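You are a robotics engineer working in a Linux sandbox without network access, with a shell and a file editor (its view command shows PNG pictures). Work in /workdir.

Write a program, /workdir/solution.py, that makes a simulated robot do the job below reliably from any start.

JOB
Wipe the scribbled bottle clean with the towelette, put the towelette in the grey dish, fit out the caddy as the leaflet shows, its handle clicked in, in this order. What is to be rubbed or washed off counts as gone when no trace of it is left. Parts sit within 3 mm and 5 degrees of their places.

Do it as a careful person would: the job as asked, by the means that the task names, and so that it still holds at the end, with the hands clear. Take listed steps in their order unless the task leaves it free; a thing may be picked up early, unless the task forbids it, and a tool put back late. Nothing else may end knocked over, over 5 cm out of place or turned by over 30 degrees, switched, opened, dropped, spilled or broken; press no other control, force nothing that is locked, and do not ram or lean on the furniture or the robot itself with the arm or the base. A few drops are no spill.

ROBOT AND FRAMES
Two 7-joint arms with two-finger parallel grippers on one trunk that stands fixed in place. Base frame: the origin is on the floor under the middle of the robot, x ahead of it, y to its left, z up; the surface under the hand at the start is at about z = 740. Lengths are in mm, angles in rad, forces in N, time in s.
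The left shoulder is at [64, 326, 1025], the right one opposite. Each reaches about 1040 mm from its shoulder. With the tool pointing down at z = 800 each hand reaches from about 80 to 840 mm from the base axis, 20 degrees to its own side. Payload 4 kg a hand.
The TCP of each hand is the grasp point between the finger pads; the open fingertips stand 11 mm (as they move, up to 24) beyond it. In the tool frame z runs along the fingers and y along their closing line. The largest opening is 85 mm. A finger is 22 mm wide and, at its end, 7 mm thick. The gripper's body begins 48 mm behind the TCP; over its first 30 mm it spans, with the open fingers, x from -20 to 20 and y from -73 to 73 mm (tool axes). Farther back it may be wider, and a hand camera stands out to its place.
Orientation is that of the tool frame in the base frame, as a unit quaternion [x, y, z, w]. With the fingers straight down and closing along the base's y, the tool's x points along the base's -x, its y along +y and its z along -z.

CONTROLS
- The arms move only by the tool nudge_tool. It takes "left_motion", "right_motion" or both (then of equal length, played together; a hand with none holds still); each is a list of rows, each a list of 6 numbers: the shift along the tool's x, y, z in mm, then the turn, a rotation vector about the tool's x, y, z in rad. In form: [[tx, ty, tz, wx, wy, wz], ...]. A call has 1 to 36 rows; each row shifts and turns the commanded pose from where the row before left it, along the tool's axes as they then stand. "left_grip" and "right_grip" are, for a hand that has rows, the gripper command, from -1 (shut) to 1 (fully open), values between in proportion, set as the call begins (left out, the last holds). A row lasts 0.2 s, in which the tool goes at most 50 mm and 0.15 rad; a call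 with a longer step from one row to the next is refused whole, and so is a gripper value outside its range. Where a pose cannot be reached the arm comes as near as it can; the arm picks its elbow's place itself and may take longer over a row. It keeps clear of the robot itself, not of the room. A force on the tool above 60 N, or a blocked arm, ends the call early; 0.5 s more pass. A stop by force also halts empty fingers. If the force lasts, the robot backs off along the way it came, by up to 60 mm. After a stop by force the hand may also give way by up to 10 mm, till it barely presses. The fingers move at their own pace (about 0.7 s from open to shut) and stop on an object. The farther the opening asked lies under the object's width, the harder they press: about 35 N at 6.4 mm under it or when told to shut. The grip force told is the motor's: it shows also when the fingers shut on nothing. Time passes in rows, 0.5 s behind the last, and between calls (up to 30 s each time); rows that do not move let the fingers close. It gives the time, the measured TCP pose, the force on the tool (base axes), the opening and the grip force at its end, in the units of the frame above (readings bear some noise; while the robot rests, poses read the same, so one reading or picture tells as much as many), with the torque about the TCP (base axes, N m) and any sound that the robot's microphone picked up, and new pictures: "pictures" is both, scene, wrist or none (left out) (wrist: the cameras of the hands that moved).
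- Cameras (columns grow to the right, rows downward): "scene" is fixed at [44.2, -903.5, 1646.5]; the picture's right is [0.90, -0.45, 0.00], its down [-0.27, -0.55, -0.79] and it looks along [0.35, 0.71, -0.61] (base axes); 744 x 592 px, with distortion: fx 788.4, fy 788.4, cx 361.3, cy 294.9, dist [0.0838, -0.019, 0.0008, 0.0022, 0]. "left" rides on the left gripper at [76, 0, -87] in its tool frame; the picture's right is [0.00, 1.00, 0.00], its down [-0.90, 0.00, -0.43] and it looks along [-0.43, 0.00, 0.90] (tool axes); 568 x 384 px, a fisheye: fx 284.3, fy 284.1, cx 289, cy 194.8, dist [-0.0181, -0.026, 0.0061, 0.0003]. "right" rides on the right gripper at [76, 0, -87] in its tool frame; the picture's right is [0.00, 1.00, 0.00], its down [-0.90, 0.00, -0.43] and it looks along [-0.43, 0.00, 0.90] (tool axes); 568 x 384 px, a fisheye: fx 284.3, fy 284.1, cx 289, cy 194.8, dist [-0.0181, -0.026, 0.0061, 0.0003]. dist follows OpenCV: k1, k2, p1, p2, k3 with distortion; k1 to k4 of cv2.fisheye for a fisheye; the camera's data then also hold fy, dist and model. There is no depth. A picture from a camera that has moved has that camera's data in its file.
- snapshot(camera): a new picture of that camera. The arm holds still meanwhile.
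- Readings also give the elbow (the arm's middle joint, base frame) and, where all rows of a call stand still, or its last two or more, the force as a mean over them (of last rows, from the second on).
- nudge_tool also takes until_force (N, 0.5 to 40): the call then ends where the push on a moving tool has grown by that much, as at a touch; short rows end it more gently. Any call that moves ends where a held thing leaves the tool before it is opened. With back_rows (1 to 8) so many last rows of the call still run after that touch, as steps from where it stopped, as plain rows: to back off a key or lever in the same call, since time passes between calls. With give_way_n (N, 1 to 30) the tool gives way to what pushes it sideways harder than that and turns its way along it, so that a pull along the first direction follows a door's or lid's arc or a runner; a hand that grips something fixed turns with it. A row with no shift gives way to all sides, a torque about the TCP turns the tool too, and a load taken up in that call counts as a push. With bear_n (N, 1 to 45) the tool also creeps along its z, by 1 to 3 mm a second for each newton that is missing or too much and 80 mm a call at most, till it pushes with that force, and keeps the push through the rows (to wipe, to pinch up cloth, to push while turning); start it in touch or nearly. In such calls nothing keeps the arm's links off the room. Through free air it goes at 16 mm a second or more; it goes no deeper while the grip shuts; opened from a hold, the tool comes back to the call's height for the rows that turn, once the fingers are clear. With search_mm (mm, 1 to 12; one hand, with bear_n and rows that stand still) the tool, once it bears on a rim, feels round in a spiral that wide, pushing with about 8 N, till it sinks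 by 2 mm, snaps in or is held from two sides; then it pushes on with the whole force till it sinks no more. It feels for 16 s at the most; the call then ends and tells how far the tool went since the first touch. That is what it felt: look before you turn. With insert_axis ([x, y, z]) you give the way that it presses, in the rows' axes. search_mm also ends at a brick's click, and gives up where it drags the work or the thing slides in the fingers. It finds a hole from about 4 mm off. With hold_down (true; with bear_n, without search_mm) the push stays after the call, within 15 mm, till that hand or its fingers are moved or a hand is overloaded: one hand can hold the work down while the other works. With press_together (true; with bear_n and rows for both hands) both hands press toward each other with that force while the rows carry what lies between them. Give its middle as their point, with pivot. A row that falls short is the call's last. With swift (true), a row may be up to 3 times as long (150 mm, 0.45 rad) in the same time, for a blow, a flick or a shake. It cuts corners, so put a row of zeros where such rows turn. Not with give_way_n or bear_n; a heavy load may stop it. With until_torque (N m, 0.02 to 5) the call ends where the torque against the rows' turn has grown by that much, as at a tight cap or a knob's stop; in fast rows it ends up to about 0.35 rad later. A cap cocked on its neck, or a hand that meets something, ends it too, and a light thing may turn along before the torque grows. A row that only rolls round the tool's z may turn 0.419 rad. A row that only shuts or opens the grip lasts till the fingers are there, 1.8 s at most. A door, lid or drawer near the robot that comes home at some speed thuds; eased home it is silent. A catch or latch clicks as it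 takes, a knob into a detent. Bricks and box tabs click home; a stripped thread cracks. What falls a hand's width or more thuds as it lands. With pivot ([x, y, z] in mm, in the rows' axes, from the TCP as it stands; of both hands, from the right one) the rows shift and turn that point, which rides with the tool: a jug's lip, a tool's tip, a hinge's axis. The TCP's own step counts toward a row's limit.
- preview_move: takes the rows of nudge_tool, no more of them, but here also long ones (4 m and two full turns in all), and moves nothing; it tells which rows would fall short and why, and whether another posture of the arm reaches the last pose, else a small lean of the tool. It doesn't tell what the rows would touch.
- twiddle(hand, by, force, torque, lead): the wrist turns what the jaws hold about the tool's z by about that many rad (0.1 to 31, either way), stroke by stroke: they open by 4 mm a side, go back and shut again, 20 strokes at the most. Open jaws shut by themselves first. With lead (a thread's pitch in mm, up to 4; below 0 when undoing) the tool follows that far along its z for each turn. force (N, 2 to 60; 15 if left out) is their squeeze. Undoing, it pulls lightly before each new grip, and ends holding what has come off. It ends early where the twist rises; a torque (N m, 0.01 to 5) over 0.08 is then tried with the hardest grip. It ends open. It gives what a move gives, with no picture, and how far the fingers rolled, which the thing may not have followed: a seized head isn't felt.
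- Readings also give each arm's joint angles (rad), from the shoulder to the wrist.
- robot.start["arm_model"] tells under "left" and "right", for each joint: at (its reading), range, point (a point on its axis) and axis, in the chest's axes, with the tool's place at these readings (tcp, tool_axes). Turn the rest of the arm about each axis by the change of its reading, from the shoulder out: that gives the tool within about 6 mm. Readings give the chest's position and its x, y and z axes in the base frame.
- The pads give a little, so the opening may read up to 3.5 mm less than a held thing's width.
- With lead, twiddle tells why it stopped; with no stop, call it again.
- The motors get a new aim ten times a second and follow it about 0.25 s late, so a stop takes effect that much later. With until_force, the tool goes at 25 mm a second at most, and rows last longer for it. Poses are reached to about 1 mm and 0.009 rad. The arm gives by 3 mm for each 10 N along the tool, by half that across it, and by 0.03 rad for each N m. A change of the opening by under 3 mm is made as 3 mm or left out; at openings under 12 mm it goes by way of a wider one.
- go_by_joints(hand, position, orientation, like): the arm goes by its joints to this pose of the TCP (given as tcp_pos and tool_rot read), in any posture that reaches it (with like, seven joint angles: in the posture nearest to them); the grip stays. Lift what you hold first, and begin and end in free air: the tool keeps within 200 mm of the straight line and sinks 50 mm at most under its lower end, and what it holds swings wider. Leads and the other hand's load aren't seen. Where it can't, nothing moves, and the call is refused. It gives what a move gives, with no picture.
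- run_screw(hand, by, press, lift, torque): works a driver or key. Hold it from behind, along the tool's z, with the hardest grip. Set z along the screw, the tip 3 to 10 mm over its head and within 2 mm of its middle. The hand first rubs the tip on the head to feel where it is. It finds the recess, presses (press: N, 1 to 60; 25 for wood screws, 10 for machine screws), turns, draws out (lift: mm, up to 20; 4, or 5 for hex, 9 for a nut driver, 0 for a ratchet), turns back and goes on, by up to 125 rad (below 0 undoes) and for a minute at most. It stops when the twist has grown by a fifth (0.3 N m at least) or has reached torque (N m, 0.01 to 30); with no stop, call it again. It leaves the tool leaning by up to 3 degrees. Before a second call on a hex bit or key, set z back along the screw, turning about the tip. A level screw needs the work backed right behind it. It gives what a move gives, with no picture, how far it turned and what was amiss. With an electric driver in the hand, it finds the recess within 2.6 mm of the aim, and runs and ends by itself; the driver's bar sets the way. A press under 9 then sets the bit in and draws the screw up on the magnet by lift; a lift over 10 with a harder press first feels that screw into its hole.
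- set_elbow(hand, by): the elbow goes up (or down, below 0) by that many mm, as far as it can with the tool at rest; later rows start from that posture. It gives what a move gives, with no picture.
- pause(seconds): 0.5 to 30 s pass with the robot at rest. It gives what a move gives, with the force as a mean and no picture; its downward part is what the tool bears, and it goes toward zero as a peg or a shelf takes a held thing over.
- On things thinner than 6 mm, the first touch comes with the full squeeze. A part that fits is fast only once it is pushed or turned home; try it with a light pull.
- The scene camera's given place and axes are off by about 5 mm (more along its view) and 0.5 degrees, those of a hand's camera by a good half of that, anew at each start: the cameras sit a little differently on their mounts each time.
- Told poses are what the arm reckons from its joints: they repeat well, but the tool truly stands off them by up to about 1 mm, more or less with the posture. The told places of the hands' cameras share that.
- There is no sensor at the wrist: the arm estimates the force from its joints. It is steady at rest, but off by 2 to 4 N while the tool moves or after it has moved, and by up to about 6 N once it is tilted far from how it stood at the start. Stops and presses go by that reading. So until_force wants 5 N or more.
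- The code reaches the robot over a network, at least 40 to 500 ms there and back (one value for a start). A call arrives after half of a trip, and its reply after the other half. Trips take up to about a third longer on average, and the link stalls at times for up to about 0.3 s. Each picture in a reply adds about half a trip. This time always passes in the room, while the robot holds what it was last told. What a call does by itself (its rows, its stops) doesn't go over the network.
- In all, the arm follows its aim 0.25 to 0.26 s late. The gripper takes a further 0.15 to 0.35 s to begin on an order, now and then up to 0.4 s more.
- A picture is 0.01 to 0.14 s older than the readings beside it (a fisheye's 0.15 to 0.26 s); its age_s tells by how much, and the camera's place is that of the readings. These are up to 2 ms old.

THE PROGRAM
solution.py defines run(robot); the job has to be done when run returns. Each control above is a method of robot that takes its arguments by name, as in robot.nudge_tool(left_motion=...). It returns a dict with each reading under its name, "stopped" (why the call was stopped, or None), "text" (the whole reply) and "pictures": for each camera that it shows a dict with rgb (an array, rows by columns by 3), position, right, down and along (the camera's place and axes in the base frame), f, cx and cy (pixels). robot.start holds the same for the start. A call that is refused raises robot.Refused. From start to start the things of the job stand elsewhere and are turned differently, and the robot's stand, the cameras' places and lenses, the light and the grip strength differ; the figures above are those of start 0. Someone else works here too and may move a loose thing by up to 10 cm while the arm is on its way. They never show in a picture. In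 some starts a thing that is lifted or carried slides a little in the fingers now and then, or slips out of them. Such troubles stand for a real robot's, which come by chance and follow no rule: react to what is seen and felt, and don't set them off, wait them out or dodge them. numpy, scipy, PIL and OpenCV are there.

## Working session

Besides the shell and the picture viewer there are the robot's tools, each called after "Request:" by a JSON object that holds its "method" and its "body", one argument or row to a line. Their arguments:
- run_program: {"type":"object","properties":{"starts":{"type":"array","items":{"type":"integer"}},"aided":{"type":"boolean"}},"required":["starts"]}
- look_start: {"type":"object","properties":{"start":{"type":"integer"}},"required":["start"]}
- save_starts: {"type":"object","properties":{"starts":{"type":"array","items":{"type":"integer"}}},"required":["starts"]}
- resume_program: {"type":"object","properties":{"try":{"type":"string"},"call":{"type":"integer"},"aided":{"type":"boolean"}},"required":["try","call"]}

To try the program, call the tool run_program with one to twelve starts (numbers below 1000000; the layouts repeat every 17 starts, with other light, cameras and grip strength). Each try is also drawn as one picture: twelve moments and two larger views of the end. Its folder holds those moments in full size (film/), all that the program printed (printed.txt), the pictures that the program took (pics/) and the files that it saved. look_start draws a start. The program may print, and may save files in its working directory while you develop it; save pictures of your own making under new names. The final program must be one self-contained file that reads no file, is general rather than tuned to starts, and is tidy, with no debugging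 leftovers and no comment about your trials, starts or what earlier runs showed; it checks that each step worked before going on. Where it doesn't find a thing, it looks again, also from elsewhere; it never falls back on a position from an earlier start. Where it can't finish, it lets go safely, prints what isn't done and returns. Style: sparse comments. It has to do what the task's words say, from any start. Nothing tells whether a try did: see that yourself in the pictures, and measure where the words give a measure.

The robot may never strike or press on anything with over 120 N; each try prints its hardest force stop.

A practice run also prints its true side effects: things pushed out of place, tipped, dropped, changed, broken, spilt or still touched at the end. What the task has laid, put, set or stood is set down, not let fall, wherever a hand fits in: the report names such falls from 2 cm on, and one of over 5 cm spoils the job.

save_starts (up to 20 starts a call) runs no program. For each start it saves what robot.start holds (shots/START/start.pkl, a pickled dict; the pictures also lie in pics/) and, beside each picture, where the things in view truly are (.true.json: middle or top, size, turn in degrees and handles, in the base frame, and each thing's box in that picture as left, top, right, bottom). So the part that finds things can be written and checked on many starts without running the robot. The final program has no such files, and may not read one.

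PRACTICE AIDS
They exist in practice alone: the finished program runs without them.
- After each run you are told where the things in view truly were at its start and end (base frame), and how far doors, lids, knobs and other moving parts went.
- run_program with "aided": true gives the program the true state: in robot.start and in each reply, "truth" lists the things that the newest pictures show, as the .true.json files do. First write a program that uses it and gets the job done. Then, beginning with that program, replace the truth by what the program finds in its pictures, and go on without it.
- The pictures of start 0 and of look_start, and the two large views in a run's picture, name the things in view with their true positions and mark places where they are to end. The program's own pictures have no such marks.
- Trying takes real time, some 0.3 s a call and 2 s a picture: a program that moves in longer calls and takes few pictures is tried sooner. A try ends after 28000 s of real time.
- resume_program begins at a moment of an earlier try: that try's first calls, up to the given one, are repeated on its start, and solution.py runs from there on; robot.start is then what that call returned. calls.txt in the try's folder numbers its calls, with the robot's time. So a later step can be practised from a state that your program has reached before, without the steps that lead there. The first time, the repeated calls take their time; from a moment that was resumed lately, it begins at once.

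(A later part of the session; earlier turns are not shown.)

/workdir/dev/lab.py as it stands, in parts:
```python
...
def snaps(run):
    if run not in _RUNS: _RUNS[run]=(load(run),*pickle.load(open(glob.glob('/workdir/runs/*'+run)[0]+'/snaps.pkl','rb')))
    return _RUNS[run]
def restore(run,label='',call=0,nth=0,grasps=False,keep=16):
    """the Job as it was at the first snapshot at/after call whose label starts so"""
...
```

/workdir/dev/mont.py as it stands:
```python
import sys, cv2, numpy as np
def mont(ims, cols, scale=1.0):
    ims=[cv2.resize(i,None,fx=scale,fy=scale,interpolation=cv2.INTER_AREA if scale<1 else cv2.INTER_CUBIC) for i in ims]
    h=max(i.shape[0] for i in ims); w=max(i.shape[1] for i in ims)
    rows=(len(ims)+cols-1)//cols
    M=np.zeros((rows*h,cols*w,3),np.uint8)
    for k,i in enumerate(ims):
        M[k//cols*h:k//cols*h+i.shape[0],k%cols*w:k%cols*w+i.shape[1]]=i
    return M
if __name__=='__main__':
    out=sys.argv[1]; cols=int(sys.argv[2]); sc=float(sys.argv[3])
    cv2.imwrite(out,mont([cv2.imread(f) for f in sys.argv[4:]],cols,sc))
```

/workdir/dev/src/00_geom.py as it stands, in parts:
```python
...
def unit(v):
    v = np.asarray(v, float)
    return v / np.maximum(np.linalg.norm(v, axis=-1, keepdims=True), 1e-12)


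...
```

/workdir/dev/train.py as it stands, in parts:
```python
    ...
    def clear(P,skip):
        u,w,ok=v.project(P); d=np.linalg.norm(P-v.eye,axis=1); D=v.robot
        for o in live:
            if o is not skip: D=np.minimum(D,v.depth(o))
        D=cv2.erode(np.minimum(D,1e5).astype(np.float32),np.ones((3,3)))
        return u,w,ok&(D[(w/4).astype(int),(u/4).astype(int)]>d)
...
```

View /workdir/runs/025_start167/film.png

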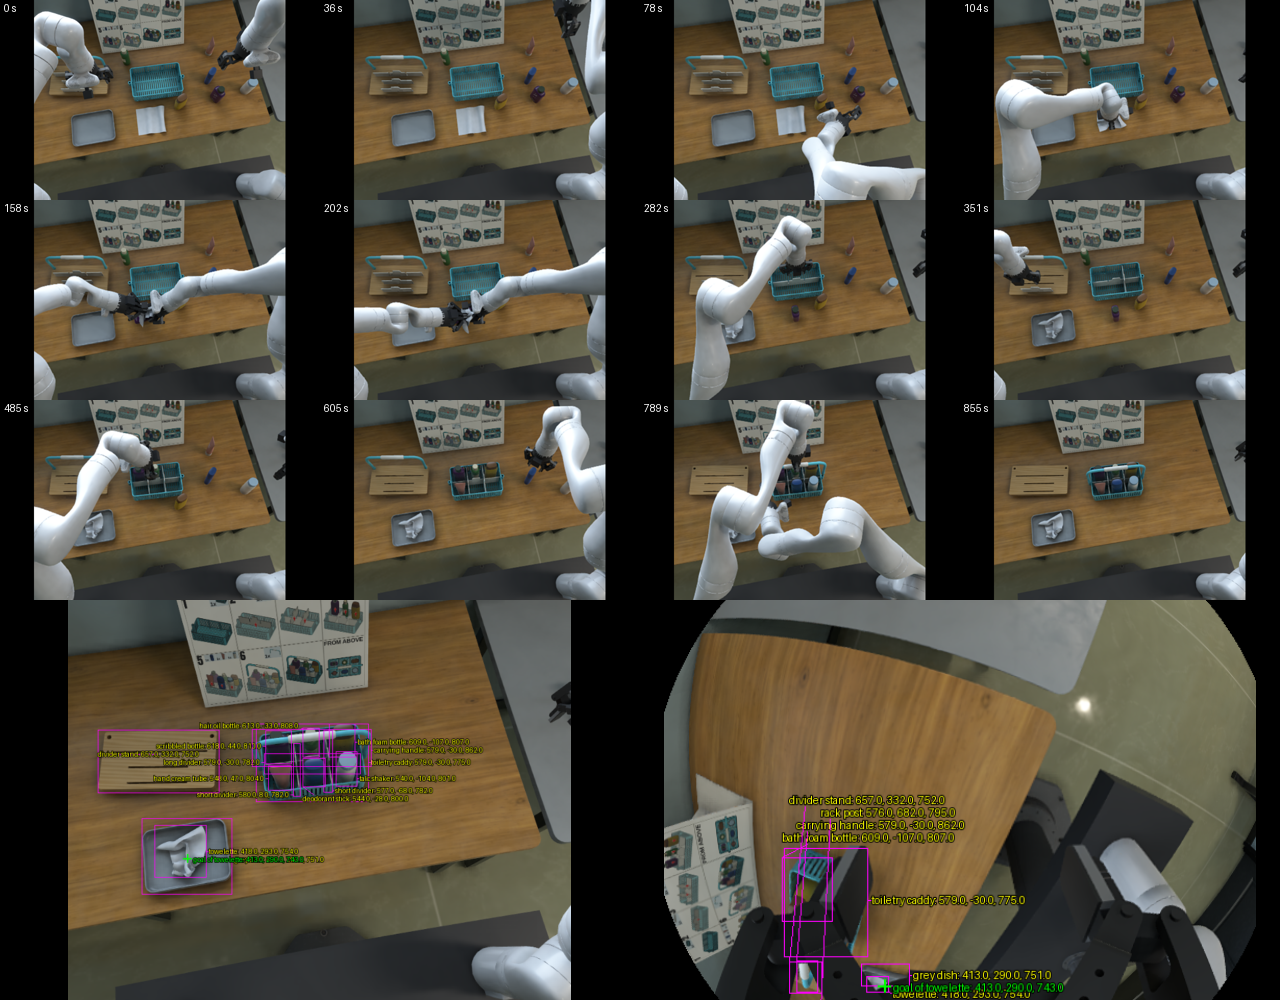

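```bash
cd /workdir/dev; cat > t/faces2.py <<'E'
import sys,glob,os,cv2,numpy as np
tiles=[];ends=[]
for d in sorted(glob.glob(f'/workdir/runs/{sys.argv[1]}*')):
    found=[]
    for f in sorted(glob.glob(d+'/pics/*_right.png')):
        im=cv2.imread(f); b,g,r=np.moveaxis(cv2.GaussianBlur(im,(0,0),1.5).astype(float)+3,-1,0)
        m=(r>1.3*g)&(b>1.25*g)
        if m.sum()>7000: found.append((f,im,m))
    # wiping pictures: a run of pictures with the bottle in the same part of the picture
    best=[]
    for i in range(len(found)):
        grp=[found[i]]
        for x in found[i+1:]:
            iou=(x[2]&grp[-1][2]).sum()/(x[2]|grp[-1][2]).sum()
            if iou>0.8 and int(os.path.basename(x[0])[:3])-int(os.path.basename(grp[-1][0])[:3])<16: grp.append(x)
            else: break
        if len(grp)>len(best): best=grp
    print(d[-3:],[os.path.basename(x[0])[:3] for x in best],[os.path.basename(x[0])[:3] for x in found])
    for f,im,m in (best[0],best[-1]):
        y,x=np.nonzero(m); gain=70/np.median(im[m][:,1]*1.5+1)
        c=cv2.getRectSubPix(cv2.resize(np.clip(im*gain,0,255).astype(np.uint8),None,fx=1.6,fy=1.6,interpolation=cv2.INTER_CUBIC),(200,340),(x.mean()*1.6,y.mean()*1.6-10))
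        cv2.putText(c,d[-3:]+' '+os.path.basename(f)[:3],(3,15),0,.5,(0,255,255)); tiles.append(c)
    e=cv2.imread(sorted(glob.glob(d+'/film/*.png'))[-1]); ends.append(e); cv2.putText(e,d[-3:],(5,30),0,1,(0,255,255),2)
cv2.imwrite('/tmp/face.png',np.vstack([np.hstack(tiles[i:i+8]) for i in range(0,len(tiles),8)]))
ends=[cv2.resize(e[:480,:640],None,fx=.7,fy=.7,interpolation=cv2.INTER_AREA) for e in ends]
cv2.imwrite('/tmp/ends.png',np.vstack([np.hstack(ends[i:i+4]) for i in range(0,len(ends),4)]))
E
python3 t/faces2.py 025
```

```text
162 ['059', '062', '075', '087', '091'] ['059', '062', '075', '087', '091']
163 ['053', '056', '070', '083', '085'] ['028', '053', '056', '070', '083', '085']
164 ['056', '059', '072', '085', '088'] ['056', '059', '072', '085', '088']
165 ['055', '058', '071', '084', '086'] ['028', '055', '058', '071', '084', '086', '173']
166 ['053', '057', '072', '087', '090'] ['053', '057', '072', '087', '090']
167 ['056', '060', '073', '086', '088'] ['031', '056', '060', '073', '086', '088']
168 ['055', '058', '071', '083'] ['029', '055', '058', '071', '083', '086']
169 ['060', '063', '077', '089', '093'] ['032', '060', '063', '077', '089', '093']
170 ['084', '096', '099'] ['068', '071', '084', '096', '099']
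171 ['094', '109', '112'] ['075', '078', '094', '109', '112']
172 ['052', '055', '069', '082', '084'] ['028', '052', '055', '069', '082', '084']
173 ['052', '056', '069', '082', '086'] ['052', '056', '069', '082', '086']
```

View /tmp/face.png

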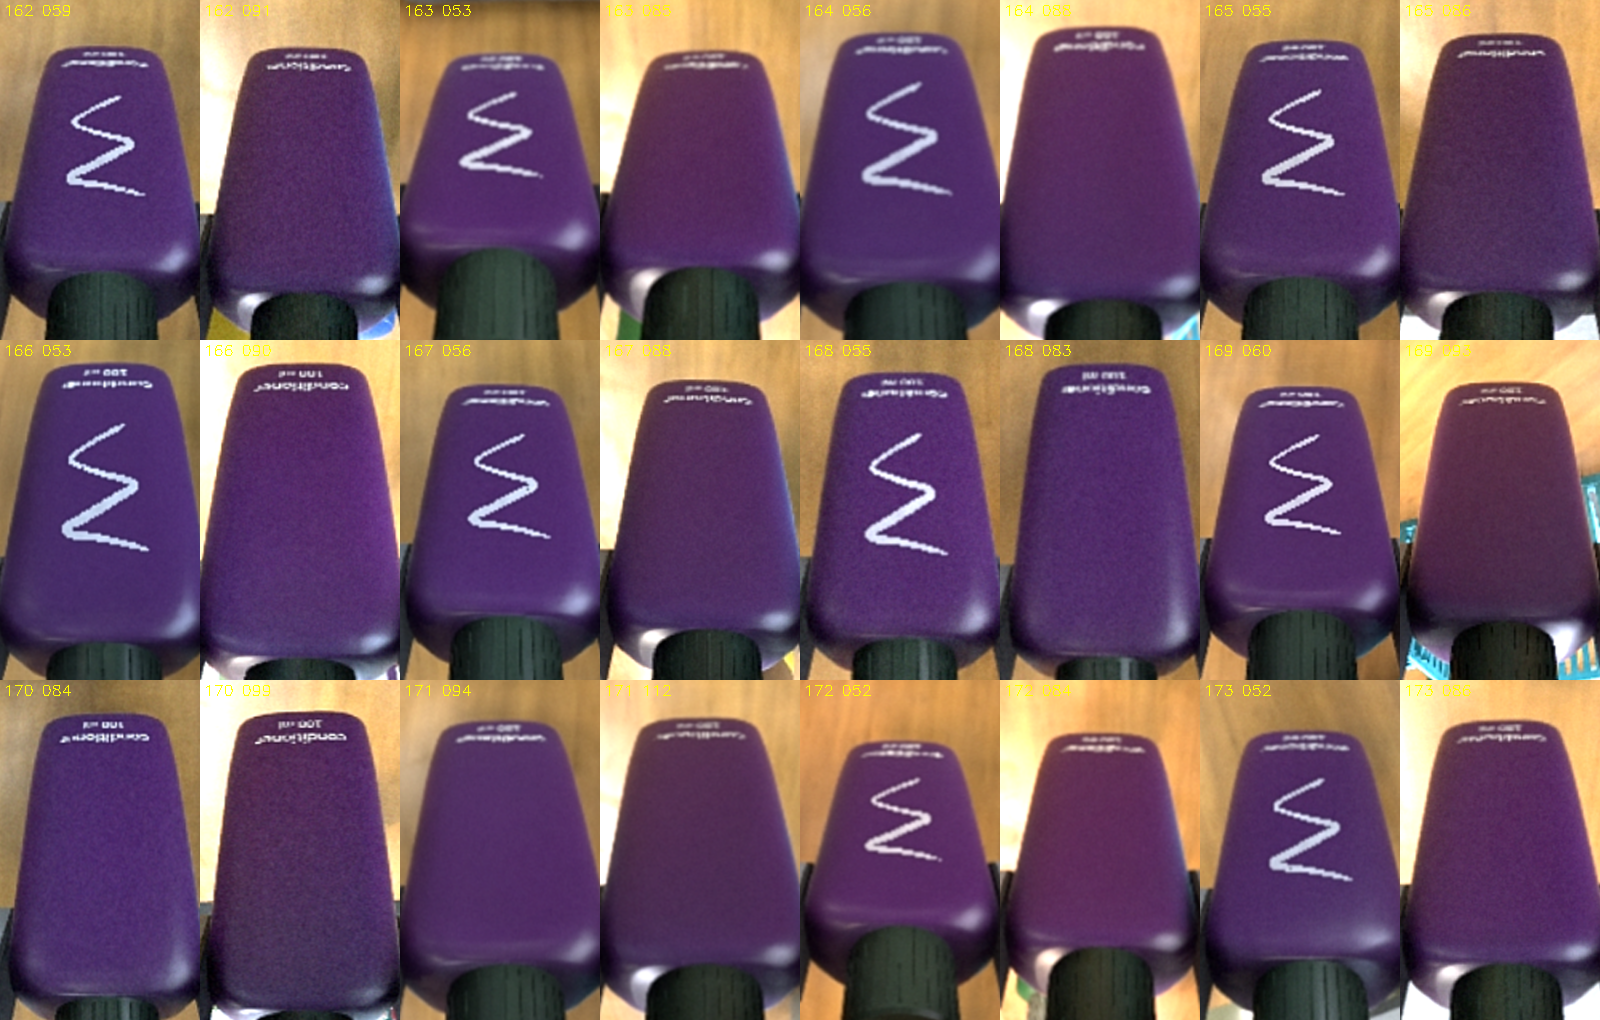

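View /tmp/ends.png

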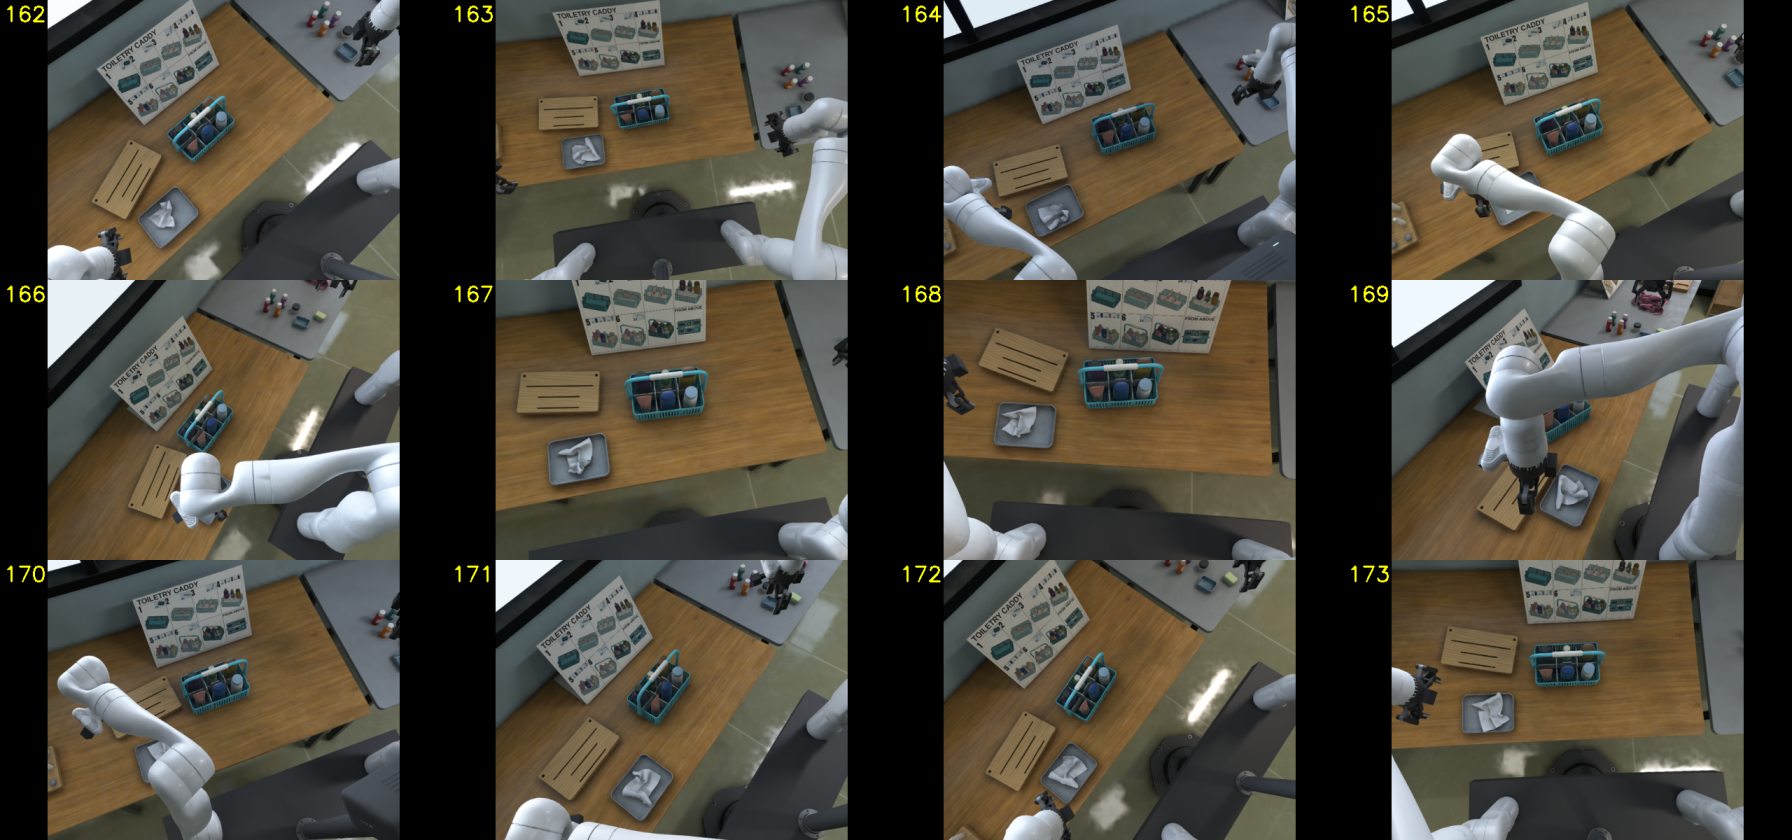

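```bash
cd /workdir/dev; cat > t/leaf.py <<'E'
import sys; sys.path.insert(0,"/workdir/dev")
from lab import *
import lab
best=[]
for run in ('024_start152','024_start156','024_start158','024_start154'):
    log,sn,shots=snaps(run)
    J=restore(run,'review',keep=1); L=J.leaflet
    for k,(i,side,tcp,balls,gain) in shots.items() if isinstance(shots,dict) else enumerate(shots):
        p=log[i][2]['pictures'][side]
        eye=np.array(p['position']); c=L.centre; d=c-eye
        if np.linalg.norm(d)<430 and unit(d)@np.array(p['along'])>0.8: best.append((np.linalg.norm(d),run,i,side,p['file']))
    lab._RUNS.clear()
best.sort(); print(best[:8])
E
python3 t/leaf.py; ls /workdir/dev /workdir | head -80
```

```text
[(np.float64(357.1285795844668), '024_start152', 373, 'right', '/workdir/runs/024_start152/pics/419_right.png'), (np.float64(377.8331913235282), '024_start152', 362, 'right', '/workdir/runs/024_start152/pics/408_right.png'), (np.float64(387.55300580806374), '024_start154', 191, 'right', '/workdir/runs/024_start154/pics/226_right.png'), (np.float64(389.5565827279636), '024_start156', 212, 'right', '/workdir/runs/024_start156/pics/248_right.png'), (np.float64(392.4443531411362), '024_start156', 189, 'left', '/workdir/runs/024_start156/pics/223_left.png'), (np.float64(414.32907199073173), '024_start156', 325, 'right', '/workdir/runs/024_start156/pics/368_right.png'), (np.float64(416.55824301075376), '024_start152', 379, 'right', '/workdir/runs/024_start152/pics/426_right.png'), (np.float64(429.7735369903937), '024_start156', 346, 'right', '/workdir/runs/024_start156/pics/391_right.png')]
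/workdir:
dev
out
pics
runs
shots
solution.py
start0

/workdir/dev:
aid.py
base.py
build.sh
devlog.py
e1.py
e2.py
e3.py
e4.py
e5.py
e6.py
ed.py
final_v1.py
hook.py
inject.py
lab.py
logs.py
mont.py
nowipe.py
onlyparts.py
onlywipe.py
ortho.py
rep.py
showclass.py
src
t
train.py
```

```bash
cd /workdir; python3 - <<'E'
import cv2,numpy as np,glob
a=cv2.imread('runs/025_start168/film/'+sorted(f.split('/')[-1] for f in glob.glob('runs/025_start168/film/*'))[-1]); print(a.shape)
b=cv2.imread('runs/025_start162/film/11_869s.png')
c=cv2.resize(a[0:250,200:500],None,fx=3,fy=3,interpolation=cv2.INTER_CUBIC); d=cv2.resize(b[20:270,130:430],None,fx=3,fy=3,interpolation=cv2.INTER_CUBIC)
cv2.imwrite('/tmp/a.png',np.clip(np.hstack([c,d])*1.35,0,255).astype(np.uint8))
E
```

```text
(400, 640, 3)
```

View /tmp/a.png

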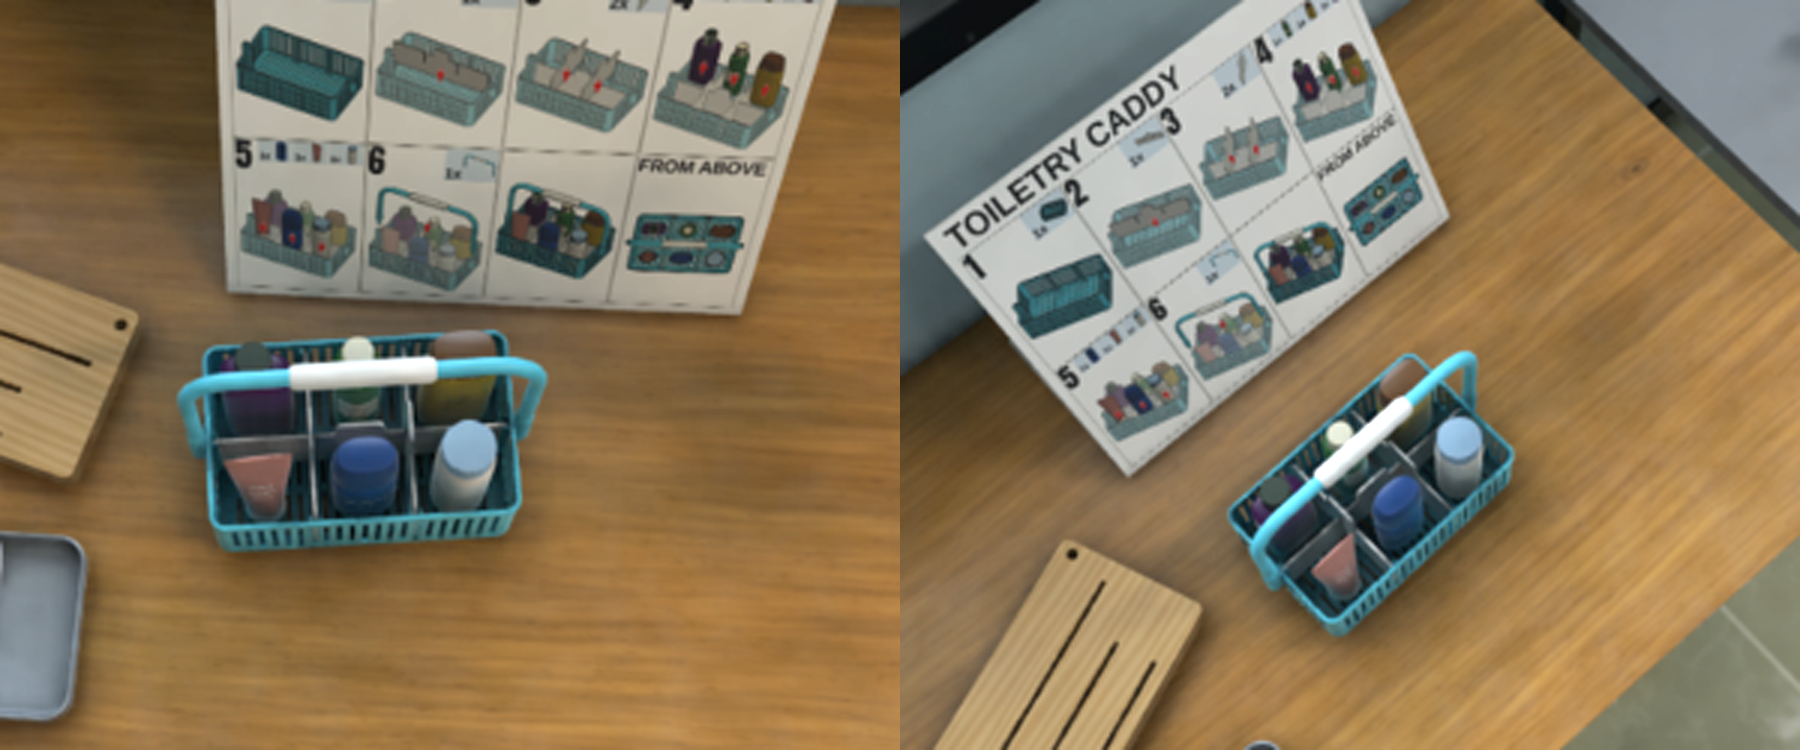

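```bash
cd /workdir; cat > dev/t/strip.py <<'E'
import sys,glob,os,cv2,numpy as np
d,a,b,out=sys.argv[1],int(sys.argv[2]),int(sys.argv[3]),sys.argv[4]
fs=[f for f in sorted(glob.glob(f'/workdir/runs/{d}/pics/*.png')) if a<=int(os.path.basename(f)[:3])<=b and 'scene' not in f]
T=[]
for f in fs:
    im=cv2.resize(np.clip(cv2.imread(f)*1.25,0,255).astype(np.uint8),(284,192),interpolation=cv2.INTER_AREA); cv2.putText(im,os.path.basename(f)[:5],(3,14),0,.5,(0,255,255)); T.append(im)
T+=[np.zeros_like(T[0])]*(-len(T)%7)
cv2.imwrite(out,np.vstack([np.hstack(T[i:i+7]) for i in range(0,len(T),7)]))
E
python3 dev/t/strip.py 025_start167 95 300 /tmp/s167.png; python3 dev/t/strip.py 025_start165 200 310 /tmp/s165.png
```

```text
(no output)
```

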